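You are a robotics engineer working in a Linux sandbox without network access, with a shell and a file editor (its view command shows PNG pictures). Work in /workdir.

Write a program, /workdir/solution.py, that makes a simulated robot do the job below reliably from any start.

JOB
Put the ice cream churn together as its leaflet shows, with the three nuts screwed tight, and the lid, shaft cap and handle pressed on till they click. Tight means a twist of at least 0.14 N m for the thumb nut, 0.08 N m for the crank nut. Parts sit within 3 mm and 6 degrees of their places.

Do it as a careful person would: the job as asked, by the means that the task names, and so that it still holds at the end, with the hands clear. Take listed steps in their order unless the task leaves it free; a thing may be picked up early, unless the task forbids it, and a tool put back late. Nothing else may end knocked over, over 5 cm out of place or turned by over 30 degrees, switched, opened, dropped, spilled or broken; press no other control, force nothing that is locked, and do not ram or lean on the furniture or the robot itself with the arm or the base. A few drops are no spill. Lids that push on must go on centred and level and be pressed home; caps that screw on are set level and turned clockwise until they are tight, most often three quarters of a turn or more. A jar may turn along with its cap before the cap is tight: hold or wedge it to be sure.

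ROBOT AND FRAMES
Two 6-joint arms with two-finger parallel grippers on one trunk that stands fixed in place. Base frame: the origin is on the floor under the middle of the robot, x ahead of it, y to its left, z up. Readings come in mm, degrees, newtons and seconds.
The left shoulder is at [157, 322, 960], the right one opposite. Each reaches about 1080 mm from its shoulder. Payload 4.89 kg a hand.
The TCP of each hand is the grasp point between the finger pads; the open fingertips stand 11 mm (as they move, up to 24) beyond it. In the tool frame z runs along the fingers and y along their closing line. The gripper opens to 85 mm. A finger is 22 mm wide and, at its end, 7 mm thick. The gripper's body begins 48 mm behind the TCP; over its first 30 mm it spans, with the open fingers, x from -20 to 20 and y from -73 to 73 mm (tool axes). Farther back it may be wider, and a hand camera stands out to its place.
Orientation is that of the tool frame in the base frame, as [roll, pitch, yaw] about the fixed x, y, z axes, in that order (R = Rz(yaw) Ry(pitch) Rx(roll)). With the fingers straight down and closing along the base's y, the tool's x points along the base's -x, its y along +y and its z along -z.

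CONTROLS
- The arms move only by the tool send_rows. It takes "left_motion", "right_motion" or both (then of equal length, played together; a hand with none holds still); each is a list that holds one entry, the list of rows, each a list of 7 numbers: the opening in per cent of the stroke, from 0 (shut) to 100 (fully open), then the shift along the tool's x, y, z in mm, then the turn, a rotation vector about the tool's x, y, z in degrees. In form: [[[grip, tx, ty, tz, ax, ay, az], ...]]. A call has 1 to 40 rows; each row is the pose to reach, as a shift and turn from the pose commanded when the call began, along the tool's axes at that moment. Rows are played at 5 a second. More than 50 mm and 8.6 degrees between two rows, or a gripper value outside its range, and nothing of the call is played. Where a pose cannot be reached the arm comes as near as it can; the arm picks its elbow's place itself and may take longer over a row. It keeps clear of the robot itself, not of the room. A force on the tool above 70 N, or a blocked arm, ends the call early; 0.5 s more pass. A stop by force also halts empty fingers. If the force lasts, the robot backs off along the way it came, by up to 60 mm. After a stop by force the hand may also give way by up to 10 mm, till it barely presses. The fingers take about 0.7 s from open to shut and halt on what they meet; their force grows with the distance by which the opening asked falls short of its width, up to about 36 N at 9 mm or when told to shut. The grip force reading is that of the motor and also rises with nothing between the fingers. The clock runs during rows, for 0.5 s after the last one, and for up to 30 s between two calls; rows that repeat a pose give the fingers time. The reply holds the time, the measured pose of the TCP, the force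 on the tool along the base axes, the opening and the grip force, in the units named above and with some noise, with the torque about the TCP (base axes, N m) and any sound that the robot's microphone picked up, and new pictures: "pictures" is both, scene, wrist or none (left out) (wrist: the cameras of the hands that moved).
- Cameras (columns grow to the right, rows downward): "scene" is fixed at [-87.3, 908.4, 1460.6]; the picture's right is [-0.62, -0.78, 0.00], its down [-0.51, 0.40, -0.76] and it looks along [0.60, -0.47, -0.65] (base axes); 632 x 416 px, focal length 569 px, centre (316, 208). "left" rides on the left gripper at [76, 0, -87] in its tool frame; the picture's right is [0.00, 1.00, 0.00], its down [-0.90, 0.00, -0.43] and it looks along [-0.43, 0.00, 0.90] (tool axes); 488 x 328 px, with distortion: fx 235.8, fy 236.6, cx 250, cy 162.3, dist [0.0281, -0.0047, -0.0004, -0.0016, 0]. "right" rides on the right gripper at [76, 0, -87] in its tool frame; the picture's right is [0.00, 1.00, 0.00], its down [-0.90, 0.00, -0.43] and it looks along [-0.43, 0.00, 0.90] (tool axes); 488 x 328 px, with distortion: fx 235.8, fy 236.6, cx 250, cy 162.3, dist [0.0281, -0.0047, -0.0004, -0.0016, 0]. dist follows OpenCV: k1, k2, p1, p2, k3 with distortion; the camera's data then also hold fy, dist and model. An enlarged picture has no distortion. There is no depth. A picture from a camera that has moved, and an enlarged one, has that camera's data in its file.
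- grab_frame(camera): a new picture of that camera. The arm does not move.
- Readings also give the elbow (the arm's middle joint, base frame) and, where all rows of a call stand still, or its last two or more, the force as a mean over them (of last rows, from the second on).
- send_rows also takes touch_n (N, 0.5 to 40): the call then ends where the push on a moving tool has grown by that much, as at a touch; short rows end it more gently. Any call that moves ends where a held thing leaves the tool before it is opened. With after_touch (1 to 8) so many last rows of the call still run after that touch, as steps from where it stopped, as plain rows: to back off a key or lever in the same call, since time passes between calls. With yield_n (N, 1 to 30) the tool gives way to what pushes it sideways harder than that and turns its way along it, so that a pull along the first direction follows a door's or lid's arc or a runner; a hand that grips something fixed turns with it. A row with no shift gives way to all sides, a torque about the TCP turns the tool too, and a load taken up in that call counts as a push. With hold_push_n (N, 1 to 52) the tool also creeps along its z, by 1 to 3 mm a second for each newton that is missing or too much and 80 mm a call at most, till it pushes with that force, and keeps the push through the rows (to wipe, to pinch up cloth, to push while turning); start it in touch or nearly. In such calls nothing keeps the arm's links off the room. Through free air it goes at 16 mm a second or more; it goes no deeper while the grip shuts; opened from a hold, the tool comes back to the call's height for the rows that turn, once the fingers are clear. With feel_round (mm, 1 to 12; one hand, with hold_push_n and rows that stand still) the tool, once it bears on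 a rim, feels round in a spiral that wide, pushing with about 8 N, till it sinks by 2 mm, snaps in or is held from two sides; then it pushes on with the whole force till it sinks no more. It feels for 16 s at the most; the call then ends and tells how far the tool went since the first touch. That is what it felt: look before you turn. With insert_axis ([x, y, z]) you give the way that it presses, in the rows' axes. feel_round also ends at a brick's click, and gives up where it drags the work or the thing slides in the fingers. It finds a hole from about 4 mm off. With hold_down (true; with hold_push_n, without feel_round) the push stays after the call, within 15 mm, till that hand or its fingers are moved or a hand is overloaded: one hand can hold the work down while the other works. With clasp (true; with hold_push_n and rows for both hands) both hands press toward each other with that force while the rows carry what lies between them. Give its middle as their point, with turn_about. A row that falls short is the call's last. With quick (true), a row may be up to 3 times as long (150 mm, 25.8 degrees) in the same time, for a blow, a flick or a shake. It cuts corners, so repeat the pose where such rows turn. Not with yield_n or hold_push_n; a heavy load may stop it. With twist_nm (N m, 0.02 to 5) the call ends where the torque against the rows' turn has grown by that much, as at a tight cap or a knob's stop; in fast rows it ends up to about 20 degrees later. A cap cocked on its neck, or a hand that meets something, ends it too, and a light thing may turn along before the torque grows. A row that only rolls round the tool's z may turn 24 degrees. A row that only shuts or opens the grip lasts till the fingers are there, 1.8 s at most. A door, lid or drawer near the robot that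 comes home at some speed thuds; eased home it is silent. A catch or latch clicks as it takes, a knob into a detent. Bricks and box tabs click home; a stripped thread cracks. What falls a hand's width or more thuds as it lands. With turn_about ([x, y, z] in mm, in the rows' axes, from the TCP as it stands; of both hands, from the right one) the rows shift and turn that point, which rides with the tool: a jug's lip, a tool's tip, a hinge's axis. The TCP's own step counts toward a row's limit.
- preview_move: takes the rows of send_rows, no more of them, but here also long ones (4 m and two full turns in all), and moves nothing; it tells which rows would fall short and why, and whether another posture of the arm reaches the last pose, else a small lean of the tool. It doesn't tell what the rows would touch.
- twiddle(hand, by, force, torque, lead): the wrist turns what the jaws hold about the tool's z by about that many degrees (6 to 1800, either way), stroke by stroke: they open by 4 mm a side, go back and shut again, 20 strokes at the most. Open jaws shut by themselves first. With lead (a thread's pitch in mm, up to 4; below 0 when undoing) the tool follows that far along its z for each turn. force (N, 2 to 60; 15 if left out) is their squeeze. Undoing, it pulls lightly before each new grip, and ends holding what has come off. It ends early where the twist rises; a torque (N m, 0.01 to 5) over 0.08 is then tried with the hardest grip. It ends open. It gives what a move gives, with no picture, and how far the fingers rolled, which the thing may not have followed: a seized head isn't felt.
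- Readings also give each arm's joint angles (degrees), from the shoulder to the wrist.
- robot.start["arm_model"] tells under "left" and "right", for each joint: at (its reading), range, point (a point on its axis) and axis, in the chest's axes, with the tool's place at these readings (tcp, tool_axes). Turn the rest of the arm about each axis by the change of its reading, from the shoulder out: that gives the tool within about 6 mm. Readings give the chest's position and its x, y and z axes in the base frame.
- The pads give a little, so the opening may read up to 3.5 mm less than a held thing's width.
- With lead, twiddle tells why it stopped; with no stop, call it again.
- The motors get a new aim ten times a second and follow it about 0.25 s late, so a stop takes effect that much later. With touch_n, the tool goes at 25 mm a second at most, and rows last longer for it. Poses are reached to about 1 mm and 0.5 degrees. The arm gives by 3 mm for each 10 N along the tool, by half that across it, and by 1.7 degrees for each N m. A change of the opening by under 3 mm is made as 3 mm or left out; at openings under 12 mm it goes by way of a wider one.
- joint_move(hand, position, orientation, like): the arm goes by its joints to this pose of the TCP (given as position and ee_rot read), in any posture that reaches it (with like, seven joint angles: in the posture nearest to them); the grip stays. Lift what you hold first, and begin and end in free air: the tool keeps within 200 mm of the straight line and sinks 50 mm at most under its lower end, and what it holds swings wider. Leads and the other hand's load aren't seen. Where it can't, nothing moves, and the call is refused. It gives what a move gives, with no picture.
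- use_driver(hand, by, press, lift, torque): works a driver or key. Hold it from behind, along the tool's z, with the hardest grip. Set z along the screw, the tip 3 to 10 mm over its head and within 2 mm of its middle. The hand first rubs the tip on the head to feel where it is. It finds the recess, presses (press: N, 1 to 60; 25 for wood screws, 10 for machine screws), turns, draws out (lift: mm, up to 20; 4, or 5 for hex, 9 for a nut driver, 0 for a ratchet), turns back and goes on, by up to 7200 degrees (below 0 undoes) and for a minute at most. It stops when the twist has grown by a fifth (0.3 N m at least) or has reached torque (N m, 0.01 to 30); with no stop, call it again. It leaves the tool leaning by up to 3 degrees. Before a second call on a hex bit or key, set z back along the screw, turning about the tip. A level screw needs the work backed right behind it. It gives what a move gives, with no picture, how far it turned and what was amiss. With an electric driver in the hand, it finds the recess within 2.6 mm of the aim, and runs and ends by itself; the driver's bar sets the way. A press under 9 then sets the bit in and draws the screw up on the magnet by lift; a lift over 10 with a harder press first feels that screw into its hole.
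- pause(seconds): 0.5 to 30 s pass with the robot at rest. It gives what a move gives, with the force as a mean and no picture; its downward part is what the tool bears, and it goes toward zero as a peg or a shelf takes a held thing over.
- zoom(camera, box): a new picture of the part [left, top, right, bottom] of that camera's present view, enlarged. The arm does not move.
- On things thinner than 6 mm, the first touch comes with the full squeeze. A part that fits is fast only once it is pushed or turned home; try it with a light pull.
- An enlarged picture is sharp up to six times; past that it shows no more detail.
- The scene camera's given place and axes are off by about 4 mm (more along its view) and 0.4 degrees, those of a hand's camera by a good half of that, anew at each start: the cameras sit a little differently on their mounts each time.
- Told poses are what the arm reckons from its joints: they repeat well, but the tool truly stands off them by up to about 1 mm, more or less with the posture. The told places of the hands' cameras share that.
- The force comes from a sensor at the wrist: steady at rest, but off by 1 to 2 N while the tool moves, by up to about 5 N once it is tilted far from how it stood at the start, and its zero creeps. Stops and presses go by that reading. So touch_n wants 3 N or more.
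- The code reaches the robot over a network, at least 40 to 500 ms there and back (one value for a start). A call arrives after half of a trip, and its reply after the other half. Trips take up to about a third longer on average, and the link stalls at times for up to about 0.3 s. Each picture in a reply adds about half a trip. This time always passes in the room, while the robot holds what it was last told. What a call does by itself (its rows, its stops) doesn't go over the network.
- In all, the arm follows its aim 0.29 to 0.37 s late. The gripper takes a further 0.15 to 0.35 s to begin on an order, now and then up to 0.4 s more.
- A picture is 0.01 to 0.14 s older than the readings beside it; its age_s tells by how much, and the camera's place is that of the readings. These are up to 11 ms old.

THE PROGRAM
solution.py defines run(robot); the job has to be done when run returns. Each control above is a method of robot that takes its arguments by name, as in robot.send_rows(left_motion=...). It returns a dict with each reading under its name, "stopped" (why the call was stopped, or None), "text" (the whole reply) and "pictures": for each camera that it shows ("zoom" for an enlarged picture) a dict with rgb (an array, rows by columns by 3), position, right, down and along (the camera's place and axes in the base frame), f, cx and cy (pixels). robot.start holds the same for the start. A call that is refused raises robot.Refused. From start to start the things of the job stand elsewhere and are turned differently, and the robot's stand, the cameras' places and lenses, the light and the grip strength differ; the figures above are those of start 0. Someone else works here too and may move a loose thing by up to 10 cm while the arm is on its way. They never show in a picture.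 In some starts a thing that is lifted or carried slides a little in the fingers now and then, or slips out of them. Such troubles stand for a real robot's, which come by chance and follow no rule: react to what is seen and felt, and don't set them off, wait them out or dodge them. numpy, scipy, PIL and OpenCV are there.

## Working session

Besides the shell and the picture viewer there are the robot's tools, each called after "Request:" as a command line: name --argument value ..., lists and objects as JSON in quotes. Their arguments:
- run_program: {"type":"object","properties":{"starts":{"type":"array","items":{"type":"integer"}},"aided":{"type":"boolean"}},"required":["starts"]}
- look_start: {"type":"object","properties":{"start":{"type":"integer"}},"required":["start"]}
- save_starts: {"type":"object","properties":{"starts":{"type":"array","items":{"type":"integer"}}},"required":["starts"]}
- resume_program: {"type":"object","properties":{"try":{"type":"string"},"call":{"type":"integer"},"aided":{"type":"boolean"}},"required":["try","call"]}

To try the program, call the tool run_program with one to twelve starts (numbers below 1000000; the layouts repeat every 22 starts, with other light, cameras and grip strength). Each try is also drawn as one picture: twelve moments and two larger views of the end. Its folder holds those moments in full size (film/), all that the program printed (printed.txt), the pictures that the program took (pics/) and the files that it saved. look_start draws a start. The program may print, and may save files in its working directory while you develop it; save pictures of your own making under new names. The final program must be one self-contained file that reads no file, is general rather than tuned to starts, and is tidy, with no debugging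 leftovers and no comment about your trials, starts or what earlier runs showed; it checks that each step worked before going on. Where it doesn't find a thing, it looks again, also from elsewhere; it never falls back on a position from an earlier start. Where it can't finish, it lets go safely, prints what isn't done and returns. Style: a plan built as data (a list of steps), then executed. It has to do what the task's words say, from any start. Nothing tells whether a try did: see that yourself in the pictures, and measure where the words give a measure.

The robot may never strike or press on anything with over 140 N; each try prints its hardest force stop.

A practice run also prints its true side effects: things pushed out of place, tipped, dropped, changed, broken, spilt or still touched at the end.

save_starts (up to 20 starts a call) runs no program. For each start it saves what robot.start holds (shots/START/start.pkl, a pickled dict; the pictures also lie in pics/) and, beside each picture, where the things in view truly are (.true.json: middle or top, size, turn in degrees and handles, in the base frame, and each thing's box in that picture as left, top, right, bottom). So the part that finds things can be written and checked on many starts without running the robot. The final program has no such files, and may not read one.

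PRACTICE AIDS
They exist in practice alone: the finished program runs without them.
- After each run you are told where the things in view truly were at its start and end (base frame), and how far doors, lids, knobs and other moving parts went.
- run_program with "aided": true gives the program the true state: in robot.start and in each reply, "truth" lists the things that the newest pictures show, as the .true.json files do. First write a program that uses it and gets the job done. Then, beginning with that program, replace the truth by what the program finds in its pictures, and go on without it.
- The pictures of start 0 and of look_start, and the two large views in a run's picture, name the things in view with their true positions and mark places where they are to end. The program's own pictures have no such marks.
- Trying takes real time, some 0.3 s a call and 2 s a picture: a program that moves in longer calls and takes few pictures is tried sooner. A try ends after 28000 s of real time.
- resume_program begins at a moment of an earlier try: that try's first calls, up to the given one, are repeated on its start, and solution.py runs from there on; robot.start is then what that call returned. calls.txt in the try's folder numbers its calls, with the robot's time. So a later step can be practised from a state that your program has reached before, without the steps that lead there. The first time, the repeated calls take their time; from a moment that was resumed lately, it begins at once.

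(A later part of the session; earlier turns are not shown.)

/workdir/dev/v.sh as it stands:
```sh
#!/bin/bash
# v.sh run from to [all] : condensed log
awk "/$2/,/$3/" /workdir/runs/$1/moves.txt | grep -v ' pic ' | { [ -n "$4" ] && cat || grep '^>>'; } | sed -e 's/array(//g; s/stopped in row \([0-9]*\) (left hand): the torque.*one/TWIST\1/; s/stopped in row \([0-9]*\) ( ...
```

```bash
cd /workdir; grep -E '^>> (stroke|sweep|=====)' runs/021_start53/moves.txt | sed -e 's/>> //; s/  */ /g; s/stopped in row.*/STOP/; s/ None//' | cut -c1-110 | head -80
```

```text
===== mount the first thumb nut call 1 real 542 cpu 1
sweep -165 165 7.30
stroke 7.06 [2.3 2.11 3.13] [833.3 62.05 894.65] [0.1 0.04 0.03]
stroke 6.81 [2.3 2.11 0.03] [833.76 62.47 894.65] [0.02 0.02 0.02]
stroke 6.57 [1.1 2.21 0.33] [834.22 62.9 894.65] [0.04 0.01 0.02]
stroke 5.98 [1.2 2.31 0.43] [834.44 63.34 894.65] [ 0.05 -0.03 0.01]
stroke 5.39 [-1. 0.01 0.23] [834.68 63.8 894.65] [0.05 0.02 0.02]
stroke 4.80 [-0.1 -0.09 -0.17] [834.48 63.8 894.65] [0.02 0.01 0.02]
stroke 4.21 [-0.1 -0.19 -0.27] [834.46 63.78 894.65] [0.11 0.05 0. ]
stroke 3.62 [ 0.8 -0.39 -0.17] [834.44 63.75 894.65] [0.11 0.06 0.01]
stroke 3.03 [ 0.2 -0.49 0.03] [834.6 63.67 894.65] [0.1 0. 0.01]
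stroke 2.44 [ 0. 0.21 -0.47] [834.64 63.57 894.65] [ 0.04 -0.02 0. ]
stroke 1.85 [ 0.6 -0.29 -0.07] [834.64 63.61 894.65] [0.05 0.03 0.01]
stroke 1.26 [ 0.6 -0.69 2.83] [834.76 63.55 894.65] [ 0.08 -0.01 0.02]
stroke 0.90 [ 0.2 -0.39 0.13] [834.88 63.42 894.65] [0.07 0.06 0.02]
stroke 0.31 [-0.7 0.21 0.13] [834.92 63.34 894.65] [0.04 0.01 0.01]
stroke -0.28 [-0.1 -0.29 -0.47] [834.78 63.38 894.65] [0.09 0. 0.02]
stroke -0.35 [ 0.16 -0.25 0.05] [834.76 63.32 894.65] [ 0.07 -0.05 -0.08] STOP
===== mount the second thumb nut call 90 real 1017 cpu 9
sweep -25 110 7.30
stroke 7.06 [-4.55 0.35 2.11] [692.7 9.19 895.02] [0.04 0.11 0.01]
stroke 6.81 [ 0.25 -0.35 0.11] [691.79 9.26 895.02] [0.1 0.05 0.02]
stroke 6.35 [-0.35 0.35 -0.09] [691.84 9.19 895.02] [0.06 0.03 0. ]
stroke 5.88 [-0.45 -0.35 0.11] [691.77 9.26 895.02] [0.09 0. 0. ]
stroke 5.41 [0.05 0.05 0.41] [691.68 9.19 895.02] [0.08 0.06 0. ]
stroke 4.94 [-0.45 -0.15 -0.19] [691.69 9.2 895.02] [0.1 0. 0.01]
stroke 4.47 [-0.05 0.25 0.11] [691.6 9.17 895.02] [0.07 0.03 0.01]
stroke 4.00 [-0.35 -0.15 0.21] [691.59 9.22 895.02] [0.09 0.02 0.02]
stroke 3.53 [-0.25 -0.15 -0.09] [691.52 9.19 895.02] [0.1 0.02 0.01]
stroke 3.06 [-0.35 0.05 0.01] [691.47 9.16 895.02] [ 0.09 -0.01 0.01]
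stroke 2.60 [-2.45 1.05 0.11] [691.4 9.17 895.02] [0.13 0.01 0.01]
stroke 2.13 [ 0.05 -0.45 0.01] [690.91 9.38 895.02] [0.09 0.02 0. ]
stroke 1.66 [-0.45 -0.15 0.21] [690.92 9.29 895.02] [ 0.09 -0.02 -0.02]
stroke 1.19 [-0.45 -0.05 0.11] [690.83 9.26 895.02] [ 0.06 0.02 -0.02]
stroke 0.90 [-0.25 -0.35 0.01] [690.74 9.25 895.02] [0.12 0. 0.01]
stroke 0.43 [-0.35 -0.05 0.11] [690.69 9.18 895.02] [ 0.06 0.01 -0.03]
stroke -0.04 [-0.05 -0.05 0.01] [690.62 9.17 895.02] [0.1 0.03 0.01]
stroke -0.24 [-0.28 0. 0.68] [690.61 9.16 895.02] [ 0.08 -0.06 -0.09] STOP
===== mount the large gear call 162 real 1421 cpu 16
===== mount the shaft cap call 208 real 1590 cpu 35
===== mount the small gear call 251 real 1727 cpu 54
===== mount the crank call 287 real 1874 cpu 71
===== mount the crank nut call 350 real 2162 cpu 81
sweep -165 165 6.00
stroke 5.81 [-2.58 2.41 2.69] [730.94 21.99 934.79] [0.02 0.14 0.02]
stroke 5.61 [-2.88 1.01 0.29] [730.43 22.47 934.79] [0.05 0.07 0. ]
stroke 5.42 [1.32 2.31 0.19] [729.85 22.67 934.79] [0.15 0.27 0. ]
stroke 4.94 [-0.08 1.41 -0.21] [730.11 23.13 934.79] [ 0.04 0.04 -0.01]
stroke 4.47 [-2.48 1.01 -0.01] [730.1 23.41 934.79] [0.08 0.08 0.01]
stroke 4.00 [ 1.12 -2.09 0.19] [729.6 23.62 934.79] [-0.04 0.06 0.01]
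stroke 3.53 [-2.28 -2.99 2.59] [729.83 23.2 934.79] [0.09 0.01 0. ]
stroke 3.33 [-0.28 -0.19 0.09] [729.37 22.6 934.79] [0.04 0.05 0.01]
stroke 2.86 [-0.18 0.31 -0.21] [729.31 22.56 934.79] [0.03 0.01 0. ]
stroke 2.39 [-0.18 -0.09 -0.31] [729.28 22.62 934.79] [0.04 0.03 0.02]
stroke 1.92 [-0.28 0.51 0.29] [729.24 22.61 934.79] [0.06 0.06 0. ]
stroke 1.44 [ 1.02 -0.79 -0.11] [729.19 22.71 934.79] [ 0.1 0.03 -0.02]
stroke 0.97 [-3.68 1.51 0.59] [729.39 22.55 934.79] [0.19 0.16 0.01]
stroke 0.78 [ 2.72 -1.79 -0.21] [728.65 22.85 934.79] [ 0.1 0.04 -0.01]
stroke 0.58 [ 0.22 -0.39 -0.01] [729.2 22.49 934.79] [0.1 0.08 0.01]
stroke 0.11 [-0.58 0.01 0.29] [729.24 22.42 934.79] [0.05 0. 0. ]
stroke 0.04 [-0.2 0.05 -0.15] [729.13 22.42 934.79] [ 0.03 0.02 -0.12] STOP
===== mount the handle call 423 real 2779 cpu 99
===== turn the crank to where the leaflet shows it call 486 real 3029 cpu 121
===== end call 499 real 3099 cpu 126
```

Request:
run_program --starts '[0,3,12,16]' --aided true

```text
start 0: the program ran to its end; ended at 1622 s after 891 calls; force stops 0; side effects: churn nut0 on the floor; picture: runs/022_start0/film.png
truly, at the start (base frame, mm): churn tub middle [596.0, 285.0, 820.0], turned -115.0 degrees; churn canister middle [602.0, 532.0, 794.0], turned 4.0 degrees; churn dasher middle [705.0, 643.0, 814.0], turned 12.0 degrees; gear bridge middle [426.0, 439.0, 770.0], turned -105.0 degrees; large gear middle [491.0, 603.0, 745.0], turned -76.0 degrees; small gear middle [522.0, 443.0, 760.0], turned -133.0 degrees; churn crank middle [405.0, 94.0, 753.0], turned -148.0 degrees; canister lid middle [482.0, 711.0, 751.0], turned 81.0 degrees; thumb nut middle [675.0, 739.0, 747.0], turned 8.0 degrees; thumb nut middle [582.0, 416.0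, 747.0], turned 84.0 degrees; shaft cap middle [376.0, 713.0, 747.0], turned -59.0 degrees; crank nut middle [558.0, 118.0, 748.0], turned 1.0 degrees; crank handle middle [463.0, 212.0, 752.0], turned -45.0 degrees
truly, at the end (base frame, mm): churn tub middle [596.0, 285.0, 820.0], turned -115.0 degrees; churn canister middle [596.0, 285.0, 806.0], turned 55.0 degrees; churn dasher middle [592.0, 278.0, 831.0], turned -30.0 degrees; gear bridge middle [595.0, 285.0, 908.0], turned -115.0 degrees; large gear middle [493.0, 594.0, 745.0], turned -48.0 degrees; small gear middle [522.0, 443.0, 760.0], turned -133.0 degrees; churn crank middle [405.0, 94.0, 753.0], turned -148.0 degrees; canister lid middle [596.0, 285.0, 864.0], turned 42.0 degrees; thumb nut middle [593.0, 148.0, 7.0], turned 94.0 degrees; thumb nut middle [628.0, 354.0, 902.0], turned 103.0 degrees; shaft cap middle [376.0, 713.0, 747.0], turned -59.0 degrees; crank nut middle [558.0, 118.0, 748.0], turned 1.0 degrees; crank handle middle [463.0, 212.0, 752.0], turned -45.0 degrees; citrus press middle [809.0, 1000.0, 1014.0], turned 90.0 degrees
the canister slipped out of the fingers
the dasher slipped out of the fingers
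the lid slipped out of the fingers
the bridge slipped out of the fingers
the first thumb nut slipped out of the fingers
the second thumb nut slipped out of the fingers
the second thumb nut is nowhere to be seen
the second thumb nut is nowhere to be seen
the second thumb nut is nowhere to be seen
the second thumb nut is nowhere to be seen
the second thumb nut is nowhere to be seen
the second thumb nut is nowhere to be seen
the second thumb nut is nowhere to be seen
Stopped: the second thumb nut could not be mounted. Not done: mount the second thumb nut; mount the large gear; mount the shaft cap; mount the small gear; mount the crank; mount the crank nut; mount the handle; turn the crank to where the leaflet shows it.

start 3: the program ran to its end; ended at 1937 s after 1086 calls; force stops 0; side effects: churn nut0 on the floor; picture: runs/022_start3/film.png
truly, at the start (base frame, mm): churn tub middle [695.0, 30.0, 820.0], turned -135.0 degrees; churn canister middle [600.0, 150.0, 794.0], turned 89.0 degrees; churn dasher middle [826.0, 129.0, 814.0], turned 30.0 degrees; gear bridge middle [572.0, -91.0, 770.0], turned 147.0 degrees; large gear middle [695.0, 206.0, 745.0], turned 20.0 degrees; small gear middle [525.0, -201.0, 760.0], turned 40.0 degrees; churn crank middle [366.0, -100.0, 753.0], turned -74.0 degrees; canister lid middle [928.0, 178.0, 751.0], turned -45.0 degrees; thumb nut middle [851.0, 313.0, 747.0], turned -151.0 degrees; thumb nut middle [477.0, 80.0, 747.0], turned 167.0 degrees; shaft cap middle [746.0, 339.0, 747.0], turned 5.0 degrees; crank nut middle [507.0, -140.0, 748.0], turned 124.0 degrees; crank handle middle [429.0, -29.0, 752.0], turned -149.0 degrees; churn leaflet middle [853.0, -156.0, 873.0], turned -136.0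 degrees
truly, at the end (base frame, mm): churn tub middle [644.0, -8.0, 820.0], turned -177.0 degrees; churn canister middle [644.0, -7.0, 806.0], turned -44.0 degrees; churn dasher middle [646.0, -13.0, 830.0], turned 16.0 degrees; gear bridge middle [644.0, -7.0, 908.0], turned -177.0 degrees; large gear middle [695.0, 206.0, 745.0], turned 20.0 degrees; small gear middle [525.0, -201.0, 760.0], turned 40.0 degrees; churn crank middle [366.0, -100.0, 753.0], turned -74.0 degrees; canister lid middle [644.0, -7.0, 864.0], turned -69.0 degrees; thumb nut middle [293.0, 642.0, 10.0], turned -120.0 degrees; thumb nut middle [720.0, -3.0, 902.0], turned 173.0 degrees; shaft cap middle [746.0, 339.0, 747.0], turned 5.0 degrees; crank nut middle [507.0, -140.0, 748.0], turned 124.0 degrees; crank handle middle [429.0, -29.0, 752.0], turned -149.0 degrees; citrus press middle [1280.0, 276.0, 1014.0], turned 45.0 degrees
the canister slipped out of the fingers
the dasher slipped out of the fingers
the lid slipped out of the fingers
the fingers missed the bridge
the bridge slipped out of the fingers
the first thumb nut slipped out of the fingers
the second thumb nut slipped out of the fingers
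the second thumb nut is nowhere to be seen
the second thumb nut is nowhere to be seen
the second thumb nut is nowhere to be seen
the second thumb nut is nowhere to be seen
the second thumb nut is nowhere to be seen
the second thumb nut is nowhere to be seen
the second thumb nut is nowhere to be seen
Stopped: the second thumb nut could not be mounted. Not done: mount the second thumb nut; mount the large gear; mount the shaft cap; mount the small gear; mount the crank; mount the crank nut; mount the handle; turn the crank to where the leaflet shows it.

start 12: the program ran to its end; ended at 661 s after 310 calls; force stops 0; side effects: none; picture: runs/022_start12/film.png
truly, at the start (base frame, mm): churn tub middle [724.0, 82.0, 820.0], turned -138.0 degrees; churn canister middle [884.0, 137.0, 794.0], turned -133.0 degrees; churn dasher middle [916.0, 292.0, 814.0], turned 80.0 degrees; gear bridge middle [598.0, 237.0, 770.0], turned -138.0 degrees; large gear middle [951.0, 206.0, 745.0], turned 137.0 degrees; small gear middle [482.0, 52.0, 760.0], turned 19.0 degrees; churn crank middle [569.0, -20.0, 753.0], turned -98.0 degrees; canister lid middle [760.0, 344.0, 751.0], turned 129.0 degrees; thumb nut middle [822.0, 210.0, 747.0], turned -69.0 degrees; thumb nut middle [551.0, 120.0, 747.0], turned 58.0 degrees; shaft cap middle [1045.0, 201.0, 747.0], turned 133.0 degrees; crank nut middle [451.0, -43.0, 748.0], turned 39.0 degrees; crank handle middle [656.0, 208.0, 752.0], turned 143.0 degrees; churn leaflet middle [878.0, -79.0, 873.0], turned -135.0 degrees
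truly, at the end (base frame, mm): churn tub middle [724.0, 82.0, 820.0], turned -138.0 degrees; churn canister middle [723.0, 81.0, 806.0], turned 177.0 degrees; churn dasher middle [705.0, 271.0, 765.0], turned 21.0 degrees; gear bridge middle [598.0, 237.0, 770.0], turned -138.0 degrees; large gear middle [931.0, 270.0, 745.0], turned 152.0 degrees; small gear middle [482.0, 52.0, 760.0], turned 19.0 degrees; churn crank middle [569.0, -20.0, 753.0], turned -98.0 degrees; canister lid middle [760.0, 344.0, 751.0], turned 129.0 degrees; thumb nut middle [822.0, 210.0, 747.0], turned -69.0 degrees; thumb nut middle [551.0, 120.0, 747.0], turned 58.0 degrees; shaft cap middle [1045.0, 201.0, 747.0], turned 133.0 degrees; crank nut middle [451.0, -43.0, 748.0], turned 39.0 degrees; crank handle middle [656.0, 208.0, 752.0], turned 143.0 degrees; churn leaflet middle [879.0, -80.0, 873.0], turned -136.0 degrees
the canister slipped out of the fingers
the dasher slipped out of the fingers
the fingers missed the dasher
the fingers missed the dasher
the fingers missed the dasher
the fingers missed the dasher
the fingers missed the dasher
the fingers missed the dasher
the fingers missed the dasher
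Stopped: the dasher could not be mounted. Not done: mount the dasher; mount the lid; mount the bridge; mount the first thumb nut; mount the second thumb nut; mount the large gear; mount the shaft cap; mount the small gear; mount the crank; mount the crank nut; mount the handle; turn the crank to where the leaflet shows it.

start 16: the program ran to its end; ended at 2072 s after 1315 calls; force stops 0; side effects: none; picture: runs/022_start16/film.png
truly, at the start (base frame, mm): churn tub middle [638.0, 485.0, 820.0], turned -91.0 degrees; churn canister middle [557.0, 631.0, 794.0], turned 162.0 degrees; churn dasher middle [473.0, 744.0, 814.0], turned 99.0 degrees; gear bridge middle [426.0, 470.0, 770.0], turned -85.0 degrees; large gear middle [697.0, 770.0, 745.0], turned -78.0 degrees; small gear middle [507.0, 161.0, 760.0], turned -32.0 degrees; churn crank middle [636.0, 339.0, 753.0], turned -2.0 degrees; canister lid middle [598.0, 740.0, 751.0], turned -87.0 degrees; thumb nut middle [474.0, 618.0, 747.0], turned -37.0 degrees; thumb nut middle [367.0, 432.0, 747.0], turned 93.0 degrees; shaft cap middle [386.0, 734.0, 747.0], turned -129.0 degrees; crank nut middle [407.0, 246.0, 748.0], turned -43.0 degrees; crank handle middle [514.0, 348.0, 752.0], turned -156.0 degrees
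truly, at the end (base frame, mm): churn tub middle [638.0, 485.0, 820.0], turned -91.0 degrees; churn canister middle [638.0, 485.0, 806.0], turned -164.0 degrees; churn dasher middle [643.0, 485.0, 830.0], turned 90.0 degrees; gear bridge middle [426.0, 470.0, 770.0], turned -85.0 degrees; large gear middle [697.0, 770.0, 745.0], turned -78.0 degrees; small gear middle [507.0, 161.0, 760.0], turned -32.0 degrees; churn crank middle [636.0, 339.0, 753.0], turned -2.0 degrees; canister lid middle [548.0, 675.0, 752.0], turned -13.0 degrees; thumb nut middle [468.0, 620.0, 747.0], turned -59.0 degrees; thumb nut middle [367.0, 432.0, 747.0], turned 93.0 degrees; shaft cap middle [386.0, 734.0, 747.0], turned -129.0 degrees; crank nut middle [407.0, 246.0, 748.0], turned -43.0 degrees; crank handle middle [514.0, 348.0, 752.0], turned -156.0 degrees; churn leaflet middle [819.0, 464.0, 873.0], turned -90.0 degrees
the canister slipped out of the fingers
the dasher slipped out of the fingers
the fingers missed the dasher
the lid slipped out of the fingers
the lid could not be taken
the lid could not be taken
the lid could not be taken
the lid could not be taken
the lid could not be taken
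the lid could not be taken
the lid could not be taken
Stopped: the lid could not be mounted. Not done: mount the lid; mount the bridge; mount the first thumb nut; mount the second thumb nut; mount the large gear; mount the shaft cap; mount the small gear; mount the crank; mount the crank nut; mount the handle; turn the crank to where the leaflet shows it.
```

```bash
cd /workdir; W=170 dev/v.sh 022_start12 'DROP dasher' 'xxxx' | grep -v -E '^ ?attitude|^review' | head -30; W=200 dev/v.sh 022_start12 'DROP dasher' 'missed' all | tail -5; ls runs/022_start12 | grep -E 'fit|keep' | tr '\n' ' '
```

```text
DROP dasher [ 72.88 80.86 134.19]
TROUBLE the dasher slipped out of the fingers
scrutinise dasher 0.65 3 [726.08 213.41 757.93] 89.73 TRUE[705, 271, 765] y21 t90 z740.0
shunt dasher 89.73 10 -89.96 -110 90 90
measure dasher 0.68 [699.05 283.59 757.58] 130.58 89.62 moved [-0.11 0.61 0. ] 28.34 TRUE[705, 271, 765] y21 t90 z740.0
colour 1.00
take dasher 0.00 [ 0.16 -0.02 -0.23] -110 TRUE[705, 271, 765] y21 t90 z740.0
TROUBLE the fingers missed the dasher
pick_out large gear 0.00 None None None TRUE[931, 270, 745] y152 t0 z740.0
scrutinise dasher 0.64 3 [726.18 213.42 757.87] 89.76 TRUE[705, 271, 765] y21 t90 z740.0
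shunt dasher 89.76 10 -89.96 -110 90 90
measure dasher 0.65 [698.97 283.66 757.54] 144.04 89.73 moved [-0.32 0.65 -0.01] 43.23 TRUE[705, 271, 765] y21 t90 z740.0
colour 1.00
take dasher 0.00 [ 0.22 0.89 -0.85] -110 TRUE[705, 271, 765] y21 t90 z740.0
TROUBLE the fingers missed the dasher
pick_out large gear 0.00 None None None TRUE[931, 270, 745] y152 t0 z740.0
scrutinise dasher 0.64 3 [726. 213.39 757.67] 89.69 TRUE[705, 271, 765] y21 t90 z740.0
shunt dasher 89.69 10 -90.05 -110 90 90
measure dasher 0.70 [699.18 283.42 757.37] 146.75 89.80 moved [0.09 0.46 0.11] 26.35 TRUE[705, 271, 765] y21 t90 z740.0
colour 1.00
take dasher 0.00 [ 0.55 -0.04 0.05] -110 TRUE[705, 271, 765] y21 t90 z740.0
TROUBLE the fingers missed the dasher
pick_out large gear 0.00 None None None TRUE[931, 270, 745] y152 t0 z740.0
scrutinise dasher 0.64 3 [725.98 213.4 757.87] 89.83 TRUE[705, 271, 765] y21 t90 z740.0
shunt dasher 89.83 10 -90.01 -110 90 90
measure dasher 0.70 [699.15 283.47 757.65] 173.25 89.97 moved [ 0.17 0.53 -0. ] 58.03 TRUE[705, 271, 765] y21 t90 z740.0
colour 1.00
take dasher 0.00 [ 0.02 -0.07 0.24] -110 TRUE[705, 271, 765] y21 t90 z740.0
TROUBLE the fingers missed the dasher
pick_out large gear 0.00 None None None TRUE[931, 270, 745] y152 t0 z740.0
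# 151 t 284.9 l 12 {'touch_n': 5} p [737.9 184.1 776.7] r -65 e [ 0.3 -0.3 -0.1] [0.1 0. 0.1] F [-0.2 0.8 -1.4] M [-0.18 -0.05 0. ] w 28 28.4 
# 152 t 286.6 l 2 p [737.9 184.2 776.5] r -65 e [ 0.3 -0.2 -0.3] [0.1 0. 0.1] F [-0.4 0.7 -1.4] M [-0.19 -0.07 0. ] w 0 0 
take dasher 0.00 [ 0.16 -0.02 -0.23] -110 TRUE[705, 271, 765] y21 t90 z740.0
# 153 t 288.1 l 2 p [737.9 184.2 776.4] r -65 e [ 0.3 -0.2 -0.4] [0.1 0. 0.1] F [-0.4 0.7 -1.4] M [-0.13 -0.09 0.01] w 28 28.1 
TROUBLE the fingers missed the dasher
fit_001_canister.jpg fit_002_canister.jpg fit_003_canister.jpg fit_004_canister.jpg fit_005_canister.jpg fit_006_canister.jpg fit_007_canister.jpg fit_008_canister.jpg fit_009_tub.jpg fit_010_canister.jpg fit_011_canister.jpg fit_012_tub.jpg fit_013_canister.jpg fit_014_tub.jpg fit_015_canister.jpg fit_016_tub.jpg fit_017_canister.jpg fit_018_dasher.jpg fit_019_dasher.jpg fit_020_dasher.jpg fit_021_dasher.jpg fit_022_dasher.jpg fit_023_dasher.jpg fit_024_dasher.jpg fit_025_dasher.jpg fit_026_dasher.jpg keep_0049_wide.pkl keep_0055_close.pkl keep_0139_wide.pkl keep_0145_close.pkl keep_0165_wide.pkl keep_0171_close.pkl keep_0191_wide.pkl keep_0197_close.pkl keep_0217_wide.pkl keep_0223_close.pkl keep_0243_wide.pkl keep_0249_close.pkl keep_0269_wide.pkl keep_0275_close.pkl keep_0295_wide.pkl keep_0301_close.pkl 
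```

```bash
cd /workdir; W=170 dev/v.sh 022_start16 'DROP dasher' 'could not be taken' | grep -v -E '^ ?attitude|^review|^pick_out' | head -70
```

```text
DROP dasher [ -9.91 0.23 180.12]
TROUBLE the dasher slipped out of the fingers
scrutinise dasher 0.67 3 [645.28 696.29 757.73] 90.07 TRUE[677, 644, 765] y-150 t90 z740.0
shunt dasher 90.07 10 90.18 90 -90 -90
measure dasher 0.70 [682.6 631.27 757.48] 120.30 90.23 moved [ 0.44 -0.17 -0.33] -68.01 TRUE[677, 644, 765] y-150 t90 z740.0
colour 1.00
take dasher 0.00 [-0.17 0.38 0.29] 90 TRUE[677, 644, 765] y-150 t90 z740.0
TROUBLE the fingers missed the dasher
scrutinise dasher 0.78 3 [675.46 643.34 757.84] 89.86 TRUE[677, 644, 765] y-150 t90 z740.0
shunt dasher 89.86 10 89.79 100 -90 -90
measure dasher 0.83 [638.46 708.02 757.95] 96.03 89.92 moved [-0.05 -0.13 0.29] -80.23 TRUE[677, 644, 765] y-150 t90 z740.0
colour 1.00
take dasher 10.10 [-0.23 -0.08 0.26] 100 TRUE[675, 643, 765] y-150 t90 z740.0
hold dasher (0.68, [ 0.07, 0.1 , -0.05]), [ 0.04, -0.06, 0.08])) (0.7, [ 0.33, 0.11, -0.56]), [ 0.03, -0.47, 0.08]))
hold dasher (0.72, [ 0.1 , 0.13, -0.04]), [ 0.14, -0.17, -0.06])) (0.75, [ 0.63, 0.14, -0.73]), [ 0.15, -0.41, -0.07]))
shunt dasher 90.00 10 89.79 50 0 0
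measure dasher 0.86 [710.82 223.93 757.78] 136.14 90.16 moved [-1. -0.88 0.31] 46.14 TRUE[637, 224, 765] y90 t90 z740.0
colour 1.00
take dasher 10.10 [0.87 0.41 0.49] 50 TRUE[637, 224, 765] y90 t90 z740.0
hold dasher (0.75, [-0.07, -0.01, -0.12]), [-0.06, 0.28, 0.18])) (0.76, [-1.19, -0.02, -0.2 ]), [-0.04, -0.12, 0.17]))
hold dasher (0.73, [-0.03, -0.03, 0.01]), [ 0.01, -0.07, 0.04])) (0.76, [-0.77, -0.04, 0.28]), [ 0.01, -0.26, 0.04]))
measure tub 0.90 [636.96 484.53 739.75] 89.30 0.00 moved [0.05 0.67 0.06] 0.02 TRUE[638, 485, 820] y-91 t0 z740.0
measure canister 0.65 [636.98 484.74 751.89] 0.05 0.09 moved [ 0.38 -0.32 0.1 ] 0.00 TRUE[638, 485, 806] y-164 t0 z752.0
measure dasher 0.75 [629.44 226.32 739.69] -19.63 0.00 moved [-1.23 -0.88 -0.06] 0.16 TRUE[637, 224, 814] y71 t0 z740.0
colour 1.00
take dasher 10.10 [0.8 0.79 0.52] 0 TRUE[637, 224, 815] y70 t0 z740.0
hold dasher (0.69, [-0.44, 0.04, -0.37]), [0.12, 0.43, 0.21])) (0.71, [-1.3 , -0.02, -0.2 ]), [ 0.11, -0.1 , 0.22]))
bring 0.90 [-0.02 -0.23 -0.05] 0.02 TRUE[638, 485, 820] y-91 t0 z740.0
hold dasher (0.73, [-0.2 , -0.12, -0.1 ]), [ 0.09, -0.12, -0.2 ])) (0.75, [-0.94, -0.22, 0.48]), [ 0.09, -0.38, -0.24]))
insert dasher 0 4 0.28 [0.1 0.2 2.3] TRUE[643, 485, 831] y90 t0 z756.0
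measure tub 0.89 [637.27 484.46 739.74] 89.33 0.01 moved [ 0.31 -0.07 -0. ] 0.03 TRUE[638, 485, 820] y-91 t0 z740.0
measure dasher 0.75 [635.44 485.34 755.34] 0.15 0.04 moved [-1.85 0.68 -0.54] 0.15 TRUE[643, 485, 830] y90 t0 z756.0
offset dasher 0.75 [-1.85 0.68 -0.54] 0.04
===== mount the lid call 201 real 559 cpu 112
measure tub 0.89 [636.9 484.56 739.63] 89.32 0.01 moved [-0.37 0.11 -0.11] -0.01 TRUE[638, 485, 820] y-91 t0 z740.0
measure canister 0.86 [636.61 484.78 751.91] 0.07 0.09 moved [-0.31 0.01 0.14] 0.00 TRUE[638, 485, 806] y-164 t0 z752.0
measure dasher 0.70 [635.1 485.5 755.5] 0.62 0.20 moved [0.03 0.05 0.27] 0.48 TRUE[643, 485, 830] y90 t0 z756.0
measure lid 0.85 [588.37 735.23 739.72] -0.00 0.00 moved [ 0.44 -0. 0.24] -0.00 TRUE[589, 735, 751] y-87 t0 z740.0
colour 1.00
take lid 25.20 [ 0.49 -0.11 0.4 ] 0 TRUE[589, 736, 752] y-88 t0 z740.0
hold lid (0.83, [-0.56, 0.17, -0.76]), [ 0.05, 0.09, -0. ])) (0.83, [-0.62, 0.17, -0.73]), [ 0.04, 0.06, -0. ]))
DROP lid [ 94.72 45.91 179.28]
TROUBLE the lid slipped out of the fingers
scrutinise lid 0.84 3 [491.94 605.33 752.04] 176.48 TRUE[493, 606, 752] y-86 t176 z737.0
shunt lid 176.48 79.70 0 -180 -180 -180
measure lid 0.87 [492.28 604.93 762.95] 157.92 176.59 moved [-0.22 0.01 -0.43] -19.93 TRUE[493, 606, 752] y-86 t176 z737.0
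colour 0.83
take lid 79.50 [0.61 0.26 0.28] -180 TRUE[492, 606, 752] y-86 t176 z737.0
hold lid (0.76, [-0.48, 0.19, -0.4 ]), [-0.16, 0.13, 0. ])) (0.6, [-0.83, -0.03, 0.75]), [-0.04, 1.37, -0. ]))
hold lid (0.77, [-0.01, -0. , -0.04]), [ 0.01, 0.14, -0. ])) (0.77, [ 0.01, 0. , -0.08]), [ 0. , 0.19, -0. ]))
shunt lid 180.00 79.70 0 -180 -180 -180
measure lid 0.86 [547.33 675.09 762.83] -167.28 179.67 moved [-0.48 0.22 0.36] 2.72 TRUE[548, 675, 752] y-54 t180 z740.0
colour 1.00
take lid 79.20 [-0.18 0.26 0.6 ] -180 TRUE[547, 675, 752] y-54 t180 z740.0
hold lid (0.76, [ 0.35, 0.15, -0. ]), [-0.02, -0.27, -0. ])) (0.75, [ 0.41, 0.16, -0.06]), [ 0. , -0.27, -0. ]))
hold lid (0.76, [ 0.07, 0.02, -0.06]), [ 0.04, 0.01, -0. ])) (0.76, [ 0.09, 0.02, -0.1 ]), [0.05, 0.05, 0. ]))
shunt lid 180.00 79.70 0 -180 -180 -180
measure lid 0.72 [546.76 674.81 762.81] 174.59 179.26 moved [-1.04 -0.06 0.34] -15.41 TRUE[548, 675, 752] y-57 t180 z740.0
colour 1.00
take lid 78.70 [0.49 0.59 0.23] -180 TRUE[547, 675, 752] y-57 t180 z740.0
hold lid (0.73, [-0.41, 0.19, 0.07]), [ 0.07, 0.63, -0. ])) (0.67, [-0.56, 0.19, 1.16]), [-0. , 1.85, 0. ]))
hold lid (0.73, [ 0. , 0.02, -0. ]), [ 0.04, 0.19, -0. ])) (0.73, [ 0.03, 0.02, -0.06]), [ 0.04, 0.27, -0. ]))
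shunt lid 180.00 79.70 0 -180 -180 -180
measure lid 0.88 [546.47 675.17 762.91] -164.34 179.75 moved [-1.34 0.29 0.43] 5.66 TRUE[547, 675, 752] y-41 t180 z740.0
colour 1.00
take lid 79.50 [ 0.8 -0.14 0.44] -180 TRUE[546, 675, 752] y-41 t180 z740.0
hold lid (0.8, [0.14, 0.18, 0.31]), [-0.11, -0.01, -0. ])) (0.8, [0.14, 0.18, 0.33]), [-0.11, -0.03, -0. ]))
hold lid (0.79, [-0.01, -0.02, -0.05]), [-0.01, 0.01, 0. ])) (0.79, [-0. , -0.02, -0.06]), [-0.01, 0.02, -0. ]))
shunt lid 180.00 79.70 0 -180 -180 -180
measure lid 0.89 [546.72 674.93 762.41] -170.40 179.76 moved [-1.09 0.05 -0.06] -0.40 TRUE[548, 675, 752] y-47 t180 z740.0
```

```bash
cd /workdir; ls; ls dev; wc -l dev/*.py; ls runs | tail -20
```

```text
dev
pics
runs
shots
solution.py
start0
tmp
all.sh
arm.py
base0.py
build.py
bundle.py
dbg.py
e1.py
e2.py
ed.py
find.py
fitdims.py
job.py
mock.py
mont.py
ortho.py
parts.py
shapes.py
t_survey.py
t_table.py
tools.py
v.sh
vis.py
x_quick.py
x_survey.py
   243 dev/arm.py
    84 dev/base0.py
    10 dev/build.py
    21 dev/bundle.py
    80 dev/dbg.py
    13 dev/e1.py
    47 dev/e2.py
    11 dev/ed.py
   248 dev/find.py
    15 dev/fitdims.py
  1048 dev/job.py
    98 dev/mock.py
    20 dev/mont.py
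    23 dev/ortho.py
   124 dev/parts.py
    28 dev/shapes.py
    26 dev/t_survey.py
     9 dev/t_table.py
    53 dev/tools.py
   472 dev/vis.py
    11 dev/x_quick.py
    17 dev/x_survey.py
  2701 total
018_start15
018_start2
018_start7
019_start44
019_start45
019_start46
019_start53
019_start54
019_start56
019_start58
019_start61
020_start37
020_start44
020_start46
020_start53
021_start53
022_start0
022_start12
022_start16
022_start3
```

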